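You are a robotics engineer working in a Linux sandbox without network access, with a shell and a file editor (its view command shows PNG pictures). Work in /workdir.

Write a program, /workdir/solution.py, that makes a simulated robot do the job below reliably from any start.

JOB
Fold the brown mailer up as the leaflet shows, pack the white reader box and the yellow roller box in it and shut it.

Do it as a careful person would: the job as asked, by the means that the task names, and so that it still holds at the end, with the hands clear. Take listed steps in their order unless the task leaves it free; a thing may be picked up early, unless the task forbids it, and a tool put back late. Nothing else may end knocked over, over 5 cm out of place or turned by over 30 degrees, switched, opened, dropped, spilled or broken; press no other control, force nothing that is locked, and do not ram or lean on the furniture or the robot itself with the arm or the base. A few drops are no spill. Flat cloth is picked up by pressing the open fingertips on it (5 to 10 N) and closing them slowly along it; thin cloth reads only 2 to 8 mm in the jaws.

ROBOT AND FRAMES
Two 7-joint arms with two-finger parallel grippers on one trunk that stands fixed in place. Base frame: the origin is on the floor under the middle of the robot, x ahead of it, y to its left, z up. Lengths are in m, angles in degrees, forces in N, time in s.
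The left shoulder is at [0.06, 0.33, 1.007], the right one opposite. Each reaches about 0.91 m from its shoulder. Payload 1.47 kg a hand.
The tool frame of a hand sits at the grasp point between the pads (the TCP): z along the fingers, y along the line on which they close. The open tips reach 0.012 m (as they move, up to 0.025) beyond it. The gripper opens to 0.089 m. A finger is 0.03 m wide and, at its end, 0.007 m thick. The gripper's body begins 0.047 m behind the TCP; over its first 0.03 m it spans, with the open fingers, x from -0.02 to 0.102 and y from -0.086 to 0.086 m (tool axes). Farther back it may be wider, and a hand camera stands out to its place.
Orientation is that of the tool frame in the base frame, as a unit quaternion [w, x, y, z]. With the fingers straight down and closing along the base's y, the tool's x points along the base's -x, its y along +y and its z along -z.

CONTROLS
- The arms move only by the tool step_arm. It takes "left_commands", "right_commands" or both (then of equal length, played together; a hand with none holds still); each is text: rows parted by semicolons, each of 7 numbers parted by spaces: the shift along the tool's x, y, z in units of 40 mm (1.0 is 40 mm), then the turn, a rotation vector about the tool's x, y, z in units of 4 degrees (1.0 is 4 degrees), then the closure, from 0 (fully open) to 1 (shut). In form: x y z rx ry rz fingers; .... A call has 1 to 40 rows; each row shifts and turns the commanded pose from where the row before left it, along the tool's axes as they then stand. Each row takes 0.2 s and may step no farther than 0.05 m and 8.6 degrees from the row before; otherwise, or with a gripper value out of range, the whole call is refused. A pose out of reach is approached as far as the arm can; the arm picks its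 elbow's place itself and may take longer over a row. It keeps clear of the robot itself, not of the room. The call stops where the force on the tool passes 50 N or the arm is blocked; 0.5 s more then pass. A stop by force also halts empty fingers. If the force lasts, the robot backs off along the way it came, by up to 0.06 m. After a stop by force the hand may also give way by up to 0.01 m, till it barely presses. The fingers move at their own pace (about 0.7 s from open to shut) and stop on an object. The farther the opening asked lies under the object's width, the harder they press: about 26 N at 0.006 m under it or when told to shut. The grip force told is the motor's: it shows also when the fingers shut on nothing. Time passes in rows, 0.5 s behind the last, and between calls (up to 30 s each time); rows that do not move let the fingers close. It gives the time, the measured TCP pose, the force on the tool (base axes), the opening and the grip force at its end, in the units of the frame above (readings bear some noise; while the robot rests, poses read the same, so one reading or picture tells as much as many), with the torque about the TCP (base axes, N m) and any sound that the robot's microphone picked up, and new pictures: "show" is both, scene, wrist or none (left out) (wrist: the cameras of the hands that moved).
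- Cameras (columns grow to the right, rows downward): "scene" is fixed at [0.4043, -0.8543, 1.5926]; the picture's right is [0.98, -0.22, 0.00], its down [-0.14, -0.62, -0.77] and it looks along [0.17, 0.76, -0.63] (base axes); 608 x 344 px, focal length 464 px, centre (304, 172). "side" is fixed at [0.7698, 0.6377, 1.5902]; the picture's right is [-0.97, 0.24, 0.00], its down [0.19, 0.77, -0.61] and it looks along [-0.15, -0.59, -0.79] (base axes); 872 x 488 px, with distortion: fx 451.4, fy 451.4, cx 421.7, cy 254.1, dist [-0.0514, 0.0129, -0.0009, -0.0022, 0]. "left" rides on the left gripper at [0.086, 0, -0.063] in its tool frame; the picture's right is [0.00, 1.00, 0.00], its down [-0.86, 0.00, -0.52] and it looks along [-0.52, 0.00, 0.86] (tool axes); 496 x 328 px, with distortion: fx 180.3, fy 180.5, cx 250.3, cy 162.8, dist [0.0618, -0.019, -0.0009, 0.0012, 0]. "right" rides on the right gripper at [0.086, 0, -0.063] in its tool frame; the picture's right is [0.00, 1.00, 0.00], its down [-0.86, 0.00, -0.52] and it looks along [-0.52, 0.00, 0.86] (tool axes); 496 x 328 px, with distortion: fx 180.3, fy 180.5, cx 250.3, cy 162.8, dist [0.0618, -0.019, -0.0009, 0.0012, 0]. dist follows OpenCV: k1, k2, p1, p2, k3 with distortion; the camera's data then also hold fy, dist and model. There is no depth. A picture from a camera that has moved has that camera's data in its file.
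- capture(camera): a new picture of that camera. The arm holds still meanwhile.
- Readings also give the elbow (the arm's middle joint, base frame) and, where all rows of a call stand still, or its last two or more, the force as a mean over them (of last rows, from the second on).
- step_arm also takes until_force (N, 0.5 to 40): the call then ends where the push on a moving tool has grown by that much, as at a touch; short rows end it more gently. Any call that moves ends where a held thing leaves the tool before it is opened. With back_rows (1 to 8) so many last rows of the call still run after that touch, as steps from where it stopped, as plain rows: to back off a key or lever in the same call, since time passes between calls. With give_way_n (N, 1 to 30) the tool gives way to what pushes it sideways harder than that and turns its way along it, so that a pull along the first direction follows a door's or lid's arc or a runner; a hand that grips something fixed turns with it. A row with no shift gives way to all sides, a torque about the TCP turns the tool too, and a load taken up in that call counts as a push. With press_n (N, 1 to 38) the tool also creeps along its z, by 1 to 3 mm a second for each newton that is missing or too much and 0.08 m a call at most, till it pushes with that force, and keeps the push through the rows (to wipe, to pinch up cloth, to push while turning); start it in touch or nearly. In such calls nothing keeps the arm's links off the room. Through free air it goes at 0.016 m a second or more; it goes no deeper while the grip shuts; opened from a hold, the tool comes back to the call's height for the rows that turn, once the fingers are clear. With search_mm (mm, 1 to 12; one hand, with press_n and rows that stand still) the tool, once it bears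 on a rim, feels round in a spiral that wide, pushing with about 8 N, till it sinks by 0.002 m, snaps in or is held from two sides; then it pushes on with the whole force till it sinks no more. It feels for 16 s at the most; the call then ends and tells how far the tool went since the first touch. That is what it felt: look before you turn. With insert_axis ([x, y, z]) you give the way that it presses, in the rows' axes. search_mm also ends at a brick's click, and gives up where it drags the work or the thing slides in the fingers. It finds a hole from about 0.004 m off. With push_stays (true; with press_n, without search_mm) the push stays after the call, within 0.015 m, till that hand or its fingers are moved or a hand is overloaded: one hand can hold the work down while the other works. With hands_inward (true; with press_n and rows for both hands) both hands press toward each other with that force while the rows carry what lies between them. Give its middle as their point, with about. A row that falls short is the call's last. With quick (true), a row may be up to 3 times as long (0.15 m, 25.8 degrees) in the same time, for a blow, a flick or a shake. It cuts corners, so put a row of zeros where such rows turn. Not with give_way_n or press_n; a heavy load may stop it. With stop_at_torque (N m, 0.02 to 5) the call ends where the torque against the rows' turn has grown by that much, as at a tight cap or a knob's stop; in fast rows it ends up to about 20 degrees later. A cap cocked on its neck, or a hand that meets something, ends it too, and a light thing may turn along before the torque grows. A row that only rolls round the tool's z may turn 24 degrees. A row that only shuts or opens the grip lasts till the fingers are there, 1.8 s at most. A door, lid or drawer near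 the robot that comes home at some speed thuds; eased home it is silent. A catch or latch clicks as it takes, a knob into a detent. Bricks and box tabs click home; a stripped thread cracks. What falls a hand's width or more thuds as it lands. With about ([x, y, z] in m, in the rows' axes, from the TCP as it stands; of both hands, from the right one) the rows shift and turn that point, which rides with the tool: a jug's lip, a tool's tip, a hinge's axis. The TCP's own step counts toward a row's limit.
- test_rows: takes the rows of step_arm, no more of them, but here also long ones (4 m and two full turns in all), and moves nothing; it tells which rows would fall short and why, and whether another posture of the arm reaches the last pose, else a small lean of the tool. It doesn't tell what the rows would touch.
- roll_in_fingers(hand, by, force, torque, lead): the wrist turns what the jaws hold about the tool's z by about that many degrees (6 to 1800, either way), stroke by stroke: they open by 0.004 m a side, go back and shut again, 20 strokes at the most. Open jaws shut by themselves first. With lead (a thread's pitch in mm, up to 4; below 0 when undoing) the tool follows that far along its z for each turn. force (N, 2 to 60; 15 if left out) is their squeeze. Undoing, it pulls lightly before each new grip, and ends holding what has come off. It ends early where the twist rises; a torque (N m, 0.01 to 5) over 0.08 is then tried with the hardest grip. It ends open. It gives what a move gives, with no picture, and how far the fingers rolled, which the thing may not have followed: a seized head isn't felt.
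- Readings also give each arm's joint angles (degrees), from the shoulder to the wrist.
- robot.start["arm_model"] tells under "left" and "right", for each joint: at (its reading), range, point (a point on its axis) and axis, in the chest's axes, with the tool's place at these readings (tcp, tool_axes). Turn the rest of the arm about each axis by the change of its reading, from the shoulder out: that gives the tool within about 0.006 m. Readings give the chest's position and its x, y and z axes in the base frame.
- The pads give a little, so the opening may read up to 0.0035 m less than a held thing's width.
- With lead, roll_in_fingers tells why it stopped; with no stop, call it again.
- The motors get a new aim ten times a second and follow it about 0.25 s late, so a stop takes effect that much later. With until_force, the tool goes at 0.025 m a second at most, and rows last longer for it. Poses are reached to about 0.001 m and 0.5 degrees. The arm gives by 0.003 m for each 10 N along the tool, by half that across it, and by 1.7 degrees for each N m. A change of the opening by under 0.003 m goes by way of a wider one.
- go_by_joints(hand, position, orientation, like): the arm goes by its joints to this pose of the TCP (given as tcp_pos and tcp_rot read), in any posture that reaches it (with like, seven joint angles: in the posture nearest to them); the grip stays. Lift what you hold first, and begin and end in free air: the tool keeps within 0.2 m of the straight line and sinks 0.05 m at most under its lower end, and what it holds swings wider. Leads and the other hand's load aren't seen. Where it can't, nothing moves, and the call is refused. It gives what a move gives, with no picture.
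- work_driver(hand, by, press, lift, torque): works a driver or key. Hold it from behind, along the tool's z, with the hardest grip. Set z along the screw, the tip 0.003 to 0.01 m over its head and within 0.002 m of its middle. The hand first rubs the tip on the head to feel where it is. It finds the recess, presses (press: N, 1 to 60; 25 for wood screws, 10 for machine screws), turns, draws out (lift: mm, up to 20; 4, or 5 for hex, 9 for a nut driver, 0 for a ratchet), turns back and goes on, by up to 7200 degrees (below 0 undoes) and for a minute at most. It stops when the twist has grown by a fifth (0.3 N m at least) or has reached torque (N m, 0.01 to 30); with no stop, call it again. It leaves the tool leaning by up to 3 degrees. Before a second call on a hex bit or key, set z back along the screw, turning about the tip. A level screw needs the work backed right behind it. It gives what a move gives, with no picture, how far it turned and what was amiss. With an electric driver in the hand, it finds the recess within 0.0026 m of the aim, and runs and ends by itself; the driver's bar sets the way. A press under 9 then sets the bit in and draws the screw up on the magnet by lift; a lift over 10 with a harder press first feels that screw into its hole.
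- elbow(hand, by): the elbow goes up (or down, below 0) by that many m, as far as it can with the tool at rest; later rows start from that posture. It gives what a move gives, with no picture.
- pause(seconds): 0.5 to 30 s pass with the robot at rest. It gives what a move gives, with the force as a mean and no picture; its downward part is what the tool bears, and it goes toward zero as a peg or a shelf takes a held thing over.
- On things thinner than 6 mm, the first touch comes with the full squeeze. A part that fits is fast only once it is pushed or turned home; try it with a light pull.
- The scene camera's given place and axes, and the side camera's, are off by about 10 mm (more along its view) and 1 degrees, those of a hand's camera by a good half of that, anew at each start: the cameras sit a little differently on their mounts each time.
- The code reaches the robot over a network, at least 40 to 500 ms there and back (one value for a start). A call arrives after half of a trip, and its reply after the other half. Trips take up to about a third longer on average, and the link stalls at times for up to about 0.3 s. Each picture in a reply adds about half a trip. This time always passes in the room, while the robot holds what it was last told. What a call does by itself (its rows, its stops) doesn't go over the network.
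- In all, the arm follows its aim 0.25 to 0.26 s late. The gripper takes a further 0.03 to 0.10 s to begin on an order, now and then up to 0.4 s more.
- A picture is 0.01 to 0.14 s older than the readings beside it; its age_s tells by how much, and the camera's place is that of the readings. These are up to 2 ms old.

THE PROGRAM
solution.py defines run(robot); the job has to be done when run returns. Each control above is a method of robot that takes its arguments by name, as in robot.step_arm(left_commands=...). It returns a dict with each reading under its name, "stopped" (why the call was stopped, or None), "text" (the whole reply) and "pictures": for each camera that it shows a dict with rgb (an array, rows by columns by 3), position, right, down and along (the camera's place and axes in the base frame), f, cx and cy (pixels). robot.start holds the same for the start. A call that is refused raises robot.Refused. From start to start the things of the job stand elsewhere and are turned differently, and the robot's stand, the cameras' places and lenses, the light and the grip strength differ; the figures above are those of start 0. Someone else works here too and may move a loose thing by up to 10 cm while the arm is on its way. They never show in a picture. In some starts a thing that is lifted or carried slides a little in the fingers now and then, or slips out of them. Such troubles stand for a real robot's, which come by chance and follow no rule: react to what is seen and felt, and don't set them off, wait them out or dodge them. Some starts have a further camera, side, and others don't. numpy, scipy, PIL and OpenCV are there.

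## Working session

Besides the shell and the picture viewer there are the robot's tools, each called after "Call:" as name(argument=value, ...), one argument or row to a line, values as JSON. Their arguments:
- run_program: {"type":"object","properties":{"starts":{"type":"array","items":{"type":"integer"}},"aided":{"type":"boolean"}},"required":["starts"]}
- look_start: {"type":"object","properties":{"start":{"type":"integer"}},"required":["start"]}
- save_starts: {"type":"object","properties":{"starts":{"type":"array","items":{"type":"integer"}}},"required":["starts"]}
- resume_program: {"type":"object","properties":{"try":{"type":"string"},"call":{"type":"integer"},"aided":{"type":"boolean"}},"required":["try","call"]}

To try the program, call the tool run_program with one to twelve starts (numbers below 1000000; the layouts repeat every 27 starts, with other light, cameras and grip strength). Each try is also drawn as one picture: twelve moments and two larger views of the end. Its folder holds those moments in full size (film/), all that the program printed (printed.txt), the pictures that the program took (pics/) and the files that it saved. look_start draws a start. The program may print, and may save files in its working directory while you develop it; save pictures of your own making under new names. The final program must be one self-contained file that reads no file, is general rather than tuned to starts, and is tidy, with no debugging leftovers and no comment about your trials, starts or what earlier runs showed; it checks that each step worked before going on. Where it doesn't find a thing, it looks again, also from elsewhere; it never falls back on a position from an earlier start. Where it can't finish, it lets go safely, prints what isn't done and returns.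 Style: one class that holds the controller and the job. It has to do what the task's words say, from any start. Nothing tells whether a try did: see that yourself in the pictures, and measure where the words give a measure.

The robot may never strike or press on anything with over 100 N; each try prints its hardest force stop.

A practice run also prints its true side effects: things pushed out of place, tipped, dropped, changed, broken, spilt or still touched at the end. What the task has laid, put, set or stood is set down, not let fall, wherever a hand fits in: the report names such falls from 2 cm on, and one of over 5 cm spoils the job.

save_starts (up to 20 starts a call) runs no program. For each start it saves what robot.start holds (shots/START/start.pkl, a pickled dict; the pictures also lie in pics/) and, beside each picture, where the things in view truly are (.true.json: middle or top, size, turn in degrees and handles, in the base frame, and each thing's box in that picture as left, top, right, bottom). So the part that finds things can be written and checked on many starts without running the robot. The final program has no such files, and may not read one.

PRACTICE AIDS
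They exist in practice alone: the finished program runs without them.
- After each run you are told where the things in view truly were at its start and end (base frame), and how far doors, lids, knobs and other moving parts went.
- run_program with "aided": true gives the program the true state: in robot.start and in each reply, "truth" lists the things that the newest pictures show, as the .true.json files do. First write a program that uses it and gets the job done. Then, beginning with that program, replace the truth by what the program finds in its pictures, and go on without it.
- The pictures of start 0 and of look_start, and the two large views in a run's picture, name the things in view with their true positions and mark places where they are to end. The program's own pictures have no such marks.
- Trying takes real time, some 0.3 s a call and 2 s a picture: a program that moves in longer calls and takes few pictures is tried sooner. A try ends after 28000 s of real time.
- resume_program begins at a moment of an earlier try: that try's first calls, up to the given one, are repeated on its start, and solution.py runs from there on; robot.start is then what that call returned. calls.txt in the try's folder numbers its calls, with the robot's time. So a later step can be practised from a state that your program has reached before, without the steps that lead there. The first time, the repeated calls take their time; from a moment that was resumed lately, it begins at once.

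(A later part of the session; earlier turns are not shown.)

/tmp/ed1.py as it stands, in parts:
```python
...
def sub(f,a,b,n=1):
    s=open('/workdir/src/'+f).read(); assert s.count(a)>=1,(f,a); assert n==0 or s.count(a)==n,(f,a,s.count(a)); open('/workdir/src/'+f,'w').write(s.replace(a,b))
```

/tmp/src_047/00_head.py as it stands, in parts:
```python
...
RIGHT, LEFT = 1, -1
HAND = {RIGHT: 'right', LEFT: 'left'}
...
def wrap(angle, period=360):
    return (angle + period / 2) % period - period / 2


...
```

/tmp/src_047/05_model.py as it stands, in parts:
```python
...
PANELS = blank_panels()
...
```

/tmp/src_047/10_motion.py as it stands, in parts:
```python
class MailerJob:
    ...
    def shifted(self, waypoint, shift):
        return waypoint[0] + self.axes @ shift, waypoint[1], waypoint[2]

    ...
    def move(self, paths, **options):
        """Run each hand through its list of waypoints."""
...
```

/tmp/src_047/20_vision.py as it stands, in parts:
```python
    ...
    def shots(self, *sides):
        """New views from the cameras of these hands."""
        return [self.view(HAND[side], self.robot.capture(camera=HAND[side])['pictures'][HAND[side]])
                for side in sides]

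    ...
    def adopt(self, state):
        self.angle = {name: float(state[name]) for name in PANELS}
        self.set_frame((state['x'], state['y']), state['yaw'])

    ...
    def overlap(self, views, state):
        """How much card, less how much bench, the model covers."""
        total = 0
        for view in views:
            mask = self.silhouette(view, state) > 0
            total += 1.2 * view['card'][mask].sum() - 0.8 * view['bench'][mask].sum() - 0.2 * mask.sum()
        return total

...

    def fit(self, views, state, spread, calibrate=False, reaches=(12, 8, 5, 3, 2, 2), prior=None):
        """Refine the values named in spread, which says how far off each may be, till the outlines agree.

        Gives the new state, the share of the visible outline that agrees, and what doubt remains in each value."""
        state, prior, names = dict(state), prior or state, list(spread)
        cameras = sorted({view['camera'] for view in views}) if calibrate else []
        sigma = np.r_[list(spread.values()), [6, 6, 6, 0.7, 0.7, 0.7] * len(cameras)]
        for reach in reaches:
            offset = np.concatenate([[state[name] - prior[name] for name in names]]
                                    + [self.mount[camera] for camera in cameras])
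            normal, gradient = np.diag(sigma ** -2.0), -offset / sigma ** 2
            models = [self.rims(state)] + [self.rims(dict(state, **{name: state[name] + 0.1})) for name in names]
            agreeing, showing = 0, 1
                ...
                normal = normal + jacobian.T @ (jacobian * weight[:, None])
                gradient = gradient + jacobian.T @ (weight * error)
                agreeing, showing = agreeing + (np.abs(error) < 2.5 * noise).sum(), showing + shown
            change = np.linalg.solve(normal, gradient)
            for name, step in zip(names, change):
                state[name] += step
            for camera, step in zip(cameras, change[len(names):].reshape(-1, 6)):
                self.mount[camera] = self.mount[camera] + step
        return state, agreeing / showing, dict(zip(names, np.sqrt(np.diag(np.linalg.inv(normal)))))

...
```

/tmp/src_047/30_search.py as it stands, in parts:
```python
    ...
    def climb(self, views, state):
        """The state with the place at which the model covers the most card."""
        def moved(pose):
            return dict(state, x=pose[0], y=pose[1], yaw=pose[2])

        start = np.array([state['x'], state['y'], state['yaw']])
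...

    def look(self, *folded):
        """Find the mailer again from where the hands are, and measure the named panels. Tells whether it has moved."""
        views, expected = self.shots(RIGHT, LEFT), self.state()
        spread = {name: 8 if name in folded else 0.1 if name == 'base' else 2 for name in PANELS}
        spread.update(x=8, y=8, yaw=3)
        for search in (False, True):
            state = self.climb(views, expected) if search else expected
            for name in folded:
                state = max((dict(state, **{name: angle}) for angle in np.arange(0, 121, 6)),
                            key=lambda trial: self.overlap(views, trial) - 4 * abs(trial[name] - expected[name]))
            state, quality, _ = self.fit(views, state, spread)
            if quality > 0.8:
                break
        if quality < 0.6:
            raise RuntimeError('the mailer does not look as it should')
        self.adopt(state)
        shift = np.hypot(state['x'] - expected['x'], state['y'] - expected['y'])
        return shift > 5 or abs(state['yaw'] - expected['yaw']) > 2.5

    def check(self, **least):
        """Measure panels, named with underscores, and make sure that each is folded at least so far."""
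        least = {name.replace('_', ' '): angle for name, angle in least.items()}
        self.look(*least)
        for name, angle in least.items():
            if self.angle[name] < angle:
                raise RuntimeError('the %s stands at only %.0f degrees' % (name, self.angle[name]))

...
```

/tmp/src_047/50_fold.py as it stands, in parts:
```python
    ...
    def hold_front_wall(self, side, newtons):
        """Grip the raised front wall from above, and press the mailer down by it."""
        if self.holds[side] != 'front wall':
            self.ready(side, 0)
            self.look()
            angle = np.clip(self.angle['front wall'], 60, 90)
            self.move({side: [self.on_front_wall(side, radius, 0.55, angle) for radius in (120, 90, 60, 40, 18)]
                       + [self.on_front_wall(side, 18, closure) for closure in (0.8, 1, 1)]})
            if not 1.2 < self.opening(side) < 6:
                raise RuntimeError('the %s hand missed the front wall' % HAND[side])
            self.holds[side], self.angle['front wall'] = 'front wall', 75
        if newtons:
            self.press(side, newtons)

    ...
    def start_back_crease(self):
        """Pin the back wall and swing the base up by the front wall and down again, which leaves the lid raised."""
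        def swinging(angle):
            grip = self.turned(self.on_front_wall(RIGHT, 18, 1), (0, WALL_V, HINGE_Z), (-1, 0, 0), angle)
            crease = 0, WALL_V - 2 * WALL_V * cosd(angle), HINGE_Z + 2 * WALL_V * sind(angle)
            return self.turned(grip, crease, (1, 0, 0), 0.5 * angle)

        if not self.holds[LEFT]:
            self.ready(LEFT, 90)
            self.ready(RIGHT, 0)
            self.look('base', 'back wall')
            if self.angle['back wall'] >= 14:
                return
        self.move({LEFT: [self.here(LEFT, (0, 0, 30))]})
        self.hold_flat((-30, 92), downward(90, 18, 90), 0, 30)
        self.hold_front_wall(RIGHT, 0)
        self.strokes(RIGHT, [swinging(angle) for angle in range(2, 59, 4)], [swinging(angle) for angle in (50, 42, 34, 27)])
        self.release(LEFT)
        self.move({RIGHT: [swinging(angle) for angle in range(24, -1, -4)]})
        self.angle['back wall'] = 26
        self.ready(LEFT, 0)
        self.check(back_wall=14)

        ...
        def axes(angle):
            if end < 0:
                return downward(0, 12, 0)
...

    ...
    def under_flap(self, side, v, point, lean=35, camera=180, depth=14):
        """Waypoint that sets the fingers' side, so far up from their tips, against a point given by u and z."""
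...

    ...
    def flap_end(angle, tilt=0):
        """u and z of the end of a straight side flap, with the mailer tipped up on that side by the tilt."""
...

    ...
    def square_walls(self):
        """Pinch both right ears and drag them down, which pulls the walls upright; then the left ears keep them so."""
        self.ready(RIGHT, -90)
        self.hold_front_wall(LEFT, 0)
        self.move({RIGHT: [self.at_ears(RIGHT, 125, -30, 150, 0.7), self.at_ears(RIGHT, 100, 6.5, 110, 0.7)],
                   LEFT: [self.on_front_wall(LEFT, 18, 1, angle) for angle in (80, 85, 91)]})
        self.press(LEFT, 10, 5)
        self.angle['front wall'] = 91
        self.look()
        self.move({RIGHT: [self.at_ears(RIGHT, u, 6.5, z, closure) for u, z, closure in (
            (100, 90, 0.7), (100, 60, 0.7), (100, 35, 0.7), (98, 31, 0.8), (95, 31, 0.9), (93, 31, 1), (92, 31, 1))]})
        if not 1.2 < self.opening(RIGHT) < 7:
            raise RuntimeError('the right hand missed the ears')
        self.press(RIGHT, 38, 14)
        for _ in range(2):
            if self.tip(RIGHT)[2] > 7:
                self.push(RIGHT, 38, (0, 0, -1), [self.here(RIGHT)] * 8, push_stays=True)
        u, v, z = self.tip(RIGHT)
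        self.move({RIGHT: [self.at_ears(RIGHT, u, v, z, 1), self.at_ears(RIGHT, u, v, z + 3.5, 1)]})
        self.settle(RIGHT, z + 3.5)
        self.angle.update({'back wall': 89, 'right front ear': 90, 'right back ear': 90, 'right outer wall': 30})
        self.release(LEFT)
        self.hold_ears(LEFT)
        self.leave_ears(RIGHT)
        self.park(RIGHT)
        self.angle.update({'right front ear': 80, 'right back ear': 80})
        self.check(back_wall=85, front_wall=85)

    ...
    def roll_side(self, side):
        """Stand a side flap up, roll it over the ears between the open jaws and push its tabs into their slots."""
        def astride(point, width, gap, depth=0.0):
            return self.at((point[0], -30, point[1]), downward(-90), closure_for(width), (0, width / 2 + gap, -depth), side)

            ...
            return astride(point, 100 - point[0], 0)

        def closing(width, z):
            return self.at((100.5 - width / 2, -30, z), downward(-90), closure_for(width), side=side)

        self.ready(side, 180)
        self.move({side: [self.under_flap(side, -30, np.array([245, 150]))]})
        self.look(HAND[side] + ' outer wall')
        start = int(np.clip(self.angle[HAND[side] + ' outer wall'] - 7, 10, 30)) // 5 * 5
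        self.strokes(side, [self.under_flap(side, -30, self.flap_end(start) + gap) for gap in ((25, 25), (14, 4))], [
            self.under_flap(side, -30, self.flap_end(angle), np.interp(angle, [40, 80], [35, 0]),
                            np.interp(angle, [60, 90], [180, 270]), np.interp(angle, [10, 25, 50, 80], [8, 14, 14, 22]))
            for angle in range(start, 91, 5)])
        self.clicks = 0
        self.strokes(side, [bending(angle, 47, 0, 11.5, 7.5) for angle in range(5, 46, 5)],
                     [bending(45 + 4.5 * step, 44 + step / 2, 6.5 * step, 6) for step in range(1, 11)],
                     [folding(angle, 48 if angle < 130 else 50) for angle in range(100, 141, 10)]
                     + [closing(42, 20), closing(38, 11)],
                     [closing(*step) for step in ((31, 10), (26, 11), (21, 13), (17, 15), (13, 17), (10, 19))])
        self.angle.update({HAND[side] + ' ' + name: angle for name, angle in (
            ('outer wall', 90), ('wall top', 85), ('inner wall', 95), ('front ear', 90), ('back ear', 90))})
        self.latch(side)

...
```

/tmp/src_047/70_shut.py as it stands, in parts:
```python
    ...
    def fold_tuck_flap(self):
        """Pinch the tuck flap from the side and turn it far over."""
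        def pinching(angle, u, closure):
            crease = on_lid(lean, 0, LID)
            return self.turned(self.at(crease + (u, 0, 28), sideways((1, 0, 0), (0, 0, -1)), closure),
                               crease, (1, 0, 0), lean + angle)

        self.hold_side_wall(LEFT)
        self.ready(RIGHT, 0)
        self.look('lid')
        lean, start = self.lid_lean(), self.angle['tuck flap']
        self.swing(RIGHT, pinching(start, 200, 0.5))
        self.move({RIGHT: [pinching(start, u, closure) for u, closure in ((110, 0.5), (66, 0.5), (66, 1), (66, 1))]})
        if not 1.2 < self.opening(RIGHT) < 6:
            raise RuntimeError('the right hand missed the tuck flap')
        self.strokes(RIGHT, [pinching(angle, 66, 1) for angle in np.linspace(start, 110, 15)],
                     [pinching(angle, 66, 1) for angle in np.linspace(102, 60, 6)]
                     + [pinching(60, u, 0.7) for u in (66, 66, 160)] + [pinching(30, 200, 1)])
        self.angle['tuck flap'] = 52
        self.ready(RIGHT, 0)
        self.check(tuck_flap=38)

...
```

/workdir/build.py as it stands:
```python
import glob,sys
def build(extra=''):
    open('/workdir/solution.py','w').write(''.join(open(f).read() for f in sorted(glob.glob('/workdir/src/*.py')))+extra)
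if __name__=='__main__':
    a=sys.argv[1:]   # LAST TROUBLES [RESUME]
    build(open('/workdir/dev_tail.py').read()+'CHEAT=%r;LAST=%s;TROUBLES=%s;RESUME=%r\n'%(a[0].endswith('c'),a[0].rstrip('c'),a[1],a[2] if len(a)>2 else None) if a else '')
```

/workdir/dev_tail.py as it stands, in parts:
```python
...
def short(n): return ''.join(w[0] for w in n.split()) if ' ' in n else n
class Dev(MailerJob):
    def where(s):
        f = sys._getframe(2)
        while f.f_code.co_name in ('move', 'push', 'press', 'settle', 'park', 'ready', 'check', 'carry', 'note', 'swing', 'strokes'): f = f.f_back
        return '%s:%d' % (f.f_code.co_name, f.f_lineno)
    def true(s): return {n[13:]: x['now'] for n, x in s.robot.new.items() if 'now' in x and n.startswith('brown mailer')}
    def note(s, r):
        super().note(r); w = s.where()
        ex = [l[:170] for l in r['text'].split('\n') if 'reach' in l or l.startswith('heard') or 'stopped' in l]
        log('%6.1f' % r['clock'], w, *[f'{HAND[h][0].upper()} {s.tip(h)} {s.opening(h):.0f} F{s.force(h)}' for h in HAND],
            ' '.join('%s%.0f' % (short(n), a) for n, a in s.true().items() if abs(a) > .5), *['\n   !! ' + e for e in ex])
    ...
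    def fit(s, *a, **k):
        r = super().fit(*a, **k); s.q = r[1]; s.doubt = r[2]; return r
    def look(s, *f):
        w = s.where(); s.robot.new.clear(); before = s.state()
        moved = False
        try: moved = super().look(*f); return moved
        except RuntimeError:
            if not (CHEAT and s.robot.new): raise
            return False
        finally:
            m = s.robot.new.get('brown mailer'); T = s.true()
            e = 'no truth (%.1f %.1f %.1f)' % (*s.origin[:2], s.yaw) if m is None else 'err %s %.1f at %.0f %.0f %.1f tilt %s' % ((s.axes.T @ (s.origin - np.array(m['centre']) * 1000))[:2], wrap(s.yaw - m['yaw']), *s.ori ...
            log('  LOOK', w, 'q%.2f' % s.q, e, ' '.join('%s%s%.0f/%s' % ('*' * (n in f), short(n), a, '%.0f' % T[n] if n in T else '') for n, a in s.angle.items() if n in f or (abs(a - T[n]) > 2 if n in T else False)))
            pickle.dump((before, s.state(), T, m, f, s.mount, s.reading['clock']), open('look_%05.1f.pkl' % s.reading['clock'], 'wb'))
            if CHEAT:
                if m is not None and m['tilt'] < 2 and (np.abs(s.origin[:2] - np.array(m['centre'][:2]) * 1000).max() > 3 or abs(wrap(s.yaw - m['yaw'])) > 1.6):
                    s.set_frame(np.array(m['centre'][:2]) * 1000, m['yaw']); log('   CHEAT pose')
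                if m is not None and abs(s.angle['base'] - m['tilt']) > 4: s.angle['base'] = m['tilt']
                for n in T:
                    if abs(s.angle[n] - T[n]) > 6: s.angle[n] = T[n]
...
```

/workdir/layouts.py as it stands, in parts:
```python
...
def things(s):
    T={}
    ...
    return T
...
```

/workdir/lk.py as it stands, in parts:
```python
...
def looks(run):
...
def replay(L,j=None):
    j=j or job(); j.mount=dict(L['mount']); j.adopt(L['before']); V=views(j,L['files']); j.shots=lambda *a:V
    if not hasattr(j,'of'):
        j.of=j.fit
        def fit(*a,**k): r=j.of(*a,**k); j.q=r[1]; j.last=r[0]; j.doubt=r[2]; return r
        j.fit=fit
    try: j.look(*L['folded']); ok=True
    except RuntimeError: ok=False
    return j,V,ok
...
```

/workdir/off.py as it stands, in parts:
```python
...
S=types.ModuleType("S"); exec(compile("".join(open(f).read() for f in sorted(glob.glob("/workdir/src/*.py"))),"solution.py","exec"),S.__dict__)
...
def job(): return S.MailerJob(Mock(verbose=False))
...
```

View /workdir/v/a.png

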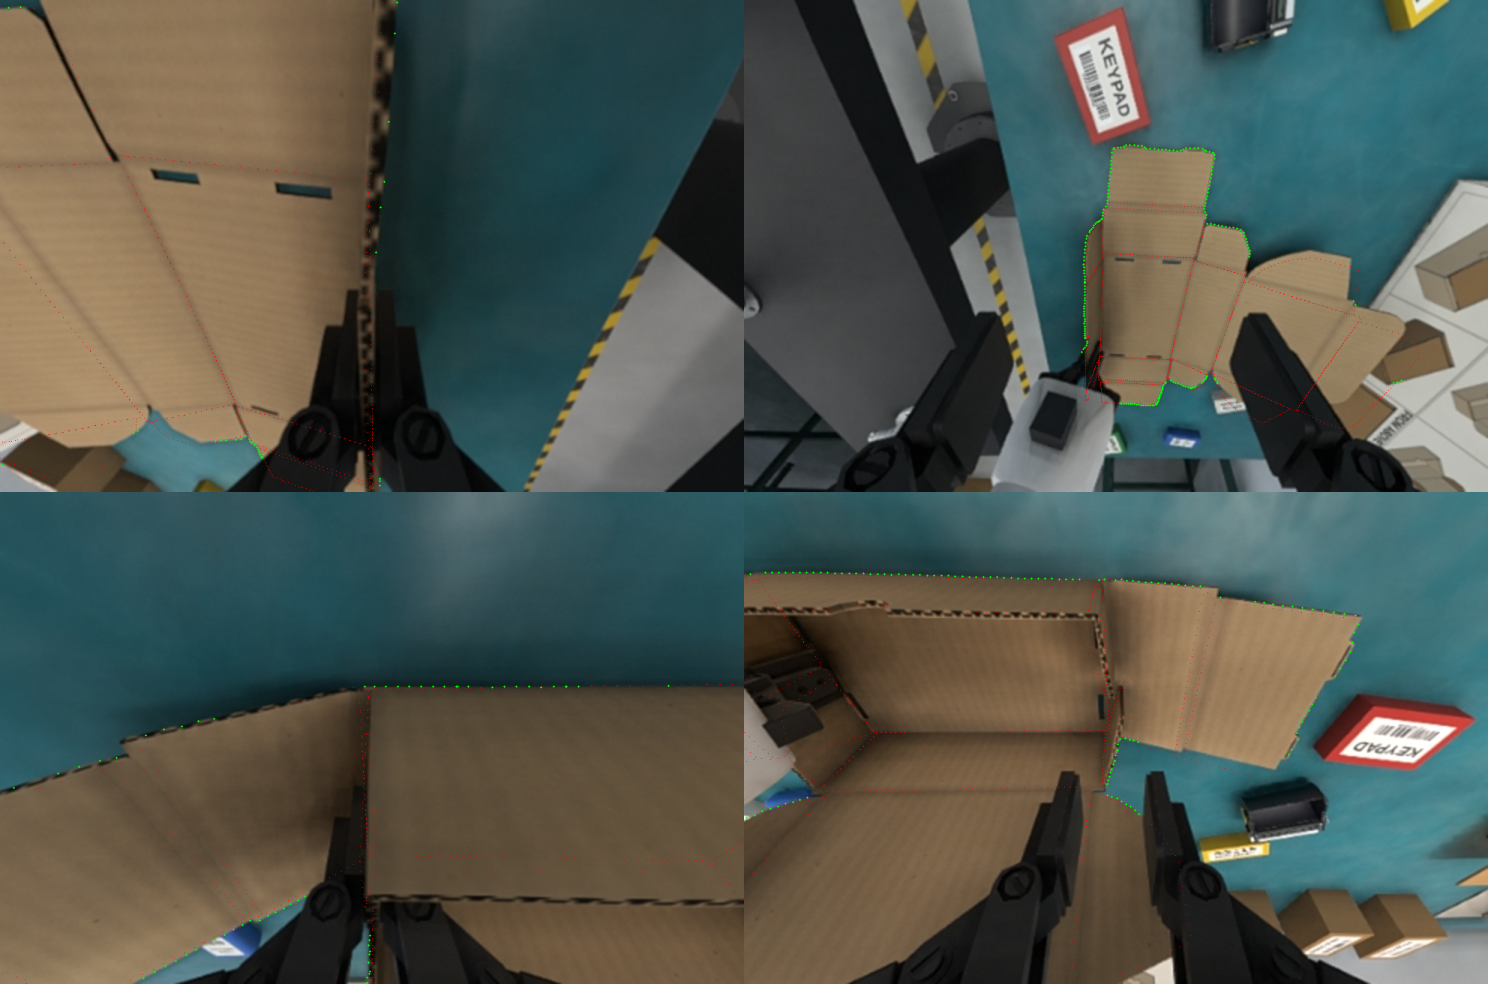

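```bash
cd /workdir; cat > /tmp/e1.py <<'EOF'
exec(open('/tmp/ed1.py').read())
s=open('/workdir/src/30_search.py').read()
a=s.index('    def look('); b=s.index('    def check(')
s=s[:a]+'''    def guesses(self, views, expected, folded):
        """States from which a fit may begin, the likeliest first."""
        for search in (False, True):
            state = self.climb(views, expected) if search else expected
            for name in folded:
                state = max((dict(state, **{name: angle}) for angle in np.arange(0, 121, 6)),
                            key=lambda trial: self.overlap(views, trial) - 4 * abs(trial[name] - expected[name]))
            yield state
            for name in folded:
                for step in (-7, 7):
                    yield dict(state, **{name: state[name] + step})
            if folded and not search:
                yield expected

    def look(self, *folded):
        """Find the mailer again from where the hands are, and measure the named panels. Tells whether it has moved."""
        views, expected = self.shots(RIGHT, LEFT), self.state()
        spread = {name: 8 if name in folded else 0.1 if name == 'base' else 2 for name in PANELS}
        spread.update(x=8, y=8, yaw=3)
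        best, state = 0.5, None
        for guess in self.guesses(views, expected, folded):
            fitted, quality = self.fit(views, guess, spread)
            if quality > best + 0.02:
                best, state = quality, fitted
            if best > 0.85:
                break
        if state is None:
            raise RuntimeError('the mailer does not look as it should')
        self.adopt(state)
        shift = np.hypot(state['x'] - expected['x'], state['y'] - expected['y'])
        return shift > 5 or abs(state['yaw'] - expected['yaw']) > 2.5

'''+s[b:]
s=s.replace("state, quality, _ = self.fit(","state, quality = self.fit(")
open('/workdir/src/30_search.py','w').write(s)
sub('20_vision.py',"""        Gives the new state, the share of the visible outline that agrees, and what doubt remains in each value.\"\"\"
        state, prior, names = dict(state), prior or state, list(spread)""","""        Gives the new state and the share of the visible outline that agrees with it.\"\"\"
        state, prior, names = dict(state), state, list(spread)""")
sub('20_vision.py',", reaches=(12, 8, 5, 3, 2, 2), prior=None):",", reaches=(12, 8, 5, 3, 2, 2)):")
sub('20_vision.py',"return state, agreeing / showing, dict(zip(names, np.sqrt(np.diag(np.linalg.inv(normal)))))","return state, agreeing / showing")
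s=open('dev_tail.py').read()
s=s.replace("r = super().fit(*a, **k); s.q = r[1]; s.doubt = r[2]; return r","r = super().fit(*a, **k); s.q = max(s.q, r[1]); return r").replace("        moved = False\n","        moved = False; s.q = 0\n").replace("class Dev(MailerJob):\n","class Dev(MailerJob):\n    q = 0\n")
open('dev_tail.py','w').write(s)
s=open('lk.py').read()
s=s.replace("j.q=r[1]; j.last=r[0]; j.doubt=r[2]; return r","j.n+=1; j.q,j.last=max((j.q,j.last),(r[1],r[0]),key=lambda x:x[0]); return r").replace("    try: j.look(","    j.q=0; j.n=0; j.last=None\n    try: j.look(")
open('lk.py','w').write(s)
EOF
python /tmp/e1.py; cat > ev.py <<'EOF'
"""ev.py RUN... : replay all looks, print the doubtful ones"""
from lk import *
j=job()
for run in sys.argv[1:]:
    E=[]
    for L in looks(run):
        if len(L['files'])<2: continue
        t0=time.time(); j,V,ok=replay(L,j); m=L['m']; st=j.state()
        e=(j.axes.T@(j.origin-np.array(m['centre'])*1000))[:2] if m else np.zeros(2); ey=S.wrap(j.yaw-m['yaw']) if m else 0
        bad={n:(round(st[n]),round(L['T'][n])) for n in L['folded'] if n in L['T'] and abs(st[n]-L['T'][n])>3}
        if m: E.append([*e,ey,j.q])
        if not ok or j.q<.8 or abs(e).max()>2.4 or abs(ey)>1.3 or bad: print(run,L['clock'],L['where'],ok,'q%.2f n%d'%(j.q,j.n),np.round(e,1),'%.1f'%ey,bad,'%.1fs'%(time.time()-t0),flush=True)
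    print(run,len(E),'mean',np.mean(E,0),'sd',np.std(E,0))
EOF
(timeout 550 python ev.py 047_start13 047_start2 > /tmp/o1 &  timeout 550 python ev.py 047_start25 > /tmp/o2; wait); cat /tmp/o1 /tmp/o2
```

```text
047_start13 126.4 start_back_crease True q0.75 n7 [-0.7  0.1] -0.1 {} 1.2s
047_start13 197.8 fold_ears True q0.86 n1 [ 1.3 -0.2] -0.3 {'right front ear': (77, 74)} 0.4s
047_start13 322.4 hold_ears True q0.74 n2 [-2.8  1.4] 0.6 {} 0.4s
047_start13 333.9 square_walls True q0.92 n7 [0.3 0.7] 0.5 {'front wall': (85, 91)} 1.4s
047_start13 31 mean [ 0.2  -0.12  0.25  0.91] sd [0.78 0.77 0.35 0.06]
047_start2 155.9 fold_ears True q0.91 n1 [-0.4 -0.3] -0.5 {'right front ear': (78, 74), 'right back ear': (78, 74)} 0.4s
047_start2 168.6 fold_ears True q0.79 n2 [-0.8 -1. ] 0.2 {} 0.4s
047_start2 185.8 fold_ears True q0.92 n1 [-1.1 -1. ] 0.2 {'left front ear': (77, 74)} 0.4s
047_start2 238.2 raise_side True q0.83 n7 [-0.4  1.4] 0.4 {'right outer wall': (34, 42)} 1.3s
047_start2 507.7 fold_wing True q0.83 n7 [-0.8 -0.9] -0.6 {'lid': (18, 2)} 1.1s
047_start2 36 mean [-0.5  -0.33 -0.12  0.92] sd [0.44 0.6  0.37 0.05]
047_start25 190.6 fold_ears True q0.90 n1 [1.5 0.3] 0.2 {'right front ear': (72, 76)} 0.3s
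047_start25 226.4 fold_ears True q0.92 n1 [-0.2  0.1] -0.6 {'left front ear': (79, 75)} 0.5s
047_start25 294.6 square_walls True q0.85 n1 [3.  1.3] -0.0 {} 0.2s
047_start25 321.3 hold_ears True q0.70 n2 [0.6 1.7] 0.7 {} 0.6s
047_start25 332.9 square_walls True q0.88 n1 [1.2 0.7] 0.1 {'front wall': (99, 91)} 0.3s
047_start25 532.4 fold_tuck_flap True q0.94 n1 [1.  0.7] -0.2 {'tuck flap': (48, 55)} 0.2s
047_start25 551.3 fold_wing True q0.91 n1 [-0.1  1.2] -0.1 {'right lid wing': (77, 80)} 0.2s
047_start25 580.5 fold_wing True q0.85 n1 [-0.5  1.5] 0.3 {'left lid wing': (78, 81)} 0.3s
047_start25 39 mean [0.8  0.45 0.04 0.92] sd [0.81 0.78 0.31 0.05]
```

```bash
cd /workdir; cat > /tmp/e1.py <<'EOF'
exec(open('/tmp/ed1.py').read())
sub('30_search.py',"""        best, state = 0.5, None
        for guess in self.guesses(views, expected, folded):
            fitted, quality = self.fit(views, guess, spread)
            if quality > best + 0.02:
                best, state = quality, fitted
            if best > 0.85:
""","""        best, state = 0.45, None
        for guess in self.guesses(views, expected, folded):
            fitted, quality = self.fit(views, guess, spread)
            merit = quality - min(0.004 * sum(abs(fitted[name] - expected[name]) for name in folded), 0.1)
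            if merit > best + 0.02:
                best, state = merit, fitted
            if best > 0.82:
""")
sub('50_fold.py',"self.check(back_wall=85, front_wall=85)","self.check(back_wall=85)")
sub('50_fold.py',"self.angle['back wall'] = 26","self.angle['back wall'] = 20")
s=open('/workdir/src/50_fold.py').read()
a=s.index("        start = int(np.clip("); b=s.index("        self.clicks = 0\n")
s=s[:a]+"""        start = np.clip(self.angle[HAND[side] + ' outer wall'], 15, 35) - 5
        self.move({side: [self.shifted(raising(start), (side * out, 0, rise)) for out, rise in ((30, 45), (18, 22))]})
        self.move({side: [raising(start)]}, until_force=8)
        self.move({side: [raising(angle) for angle in np.linspace(start + 4, 90, 15)]})
"""+s[b:]
s=s.replace("""        def astride(point, width, gap, depth=0.0):""","""        def raising(angle):
            return self.under_flap(side, -30, self.flap_end(angle), np.interp(angle, [40, 80], [35, 0]),
                                   np.interp(angle, [60, 90], [180, 270]), np.interp(angle, [10, 25, 50, 80], [9, 14, 14, 22]))

        def astride(point, width, gap, depth=0.0):""")
open('/workdir/src/50_fold.py','w').write(s)
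sub('70_shut.py',"        self.look('lid')\n        lean,","        self.look()\n        lean,",2)
EOF
python /tmp/e1.py; python build.py 99 3; python m3.py 470 20 -90 2>&1 | tail -12; python - <<'EOF'
import sys; sys.path.insert(0,'/workdir')
from layouts import *
print([(s,int(things(s)['brown mailer']['centre'][0]*1000),int(things(s)['brown mailer']['centre'][1]*1000),int(things(s)['brown mailer']['yaw'])) for s in range(27)])
EOF
```

```text
Traceback (most recent call last):
  File "/workdir/m3.py", line 24, in <module>
    if len(sys.argv)>1: print(go(tuple(map(float,sys.argv[1:4])),len(sys.argv)>4))
                              ~~^^^^^^^^^^^^^^^^^^^^^^^^^^^^^^^^^^^^^^^^^^^^^^^^^
  File "/workdir/m3.py", line 17, in go
    r.log.clear(); t=r.t; getattr(j,n)(*k)
                          ~~~~~~~~~~~~^^^^
  File "solution.py", line 942, in fold_front_wall
    raise RuntimeError('the finger keeps slipping off the front edge')
RuntimeError: the finger keeps slipping off the front edge
[(0, 553, 97, -75), (1, 382, -59, -111), (2, 509, -14, -93), (3, 461, -8, -109), (4, 514, 111, -93), (5, 505, 70, 132), (6, 410, 93, -71), (7, 493, -2, -129), (8, 346, -18, -106), (9, 462, -68, -61), (10, 458, 56, -94), (11, 515, 21, -70), (12, 496, 9, -115), (13, 469, 32, -121), (14, 469, -15, -110), (15, 482, 138, -88), (16, 450, -40, -103), (17, 538, 65, -116), (18, 461, 33, -118), (19, 536, 55, -102), (20, 485, -80, -26), (21, 459, 15, -100), (22, 485, 101, -81), (23, 399, 17, -82), (24, 405, -97, -71), (25, 459, 57, -91), (26, 578, 96, -93)]
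```

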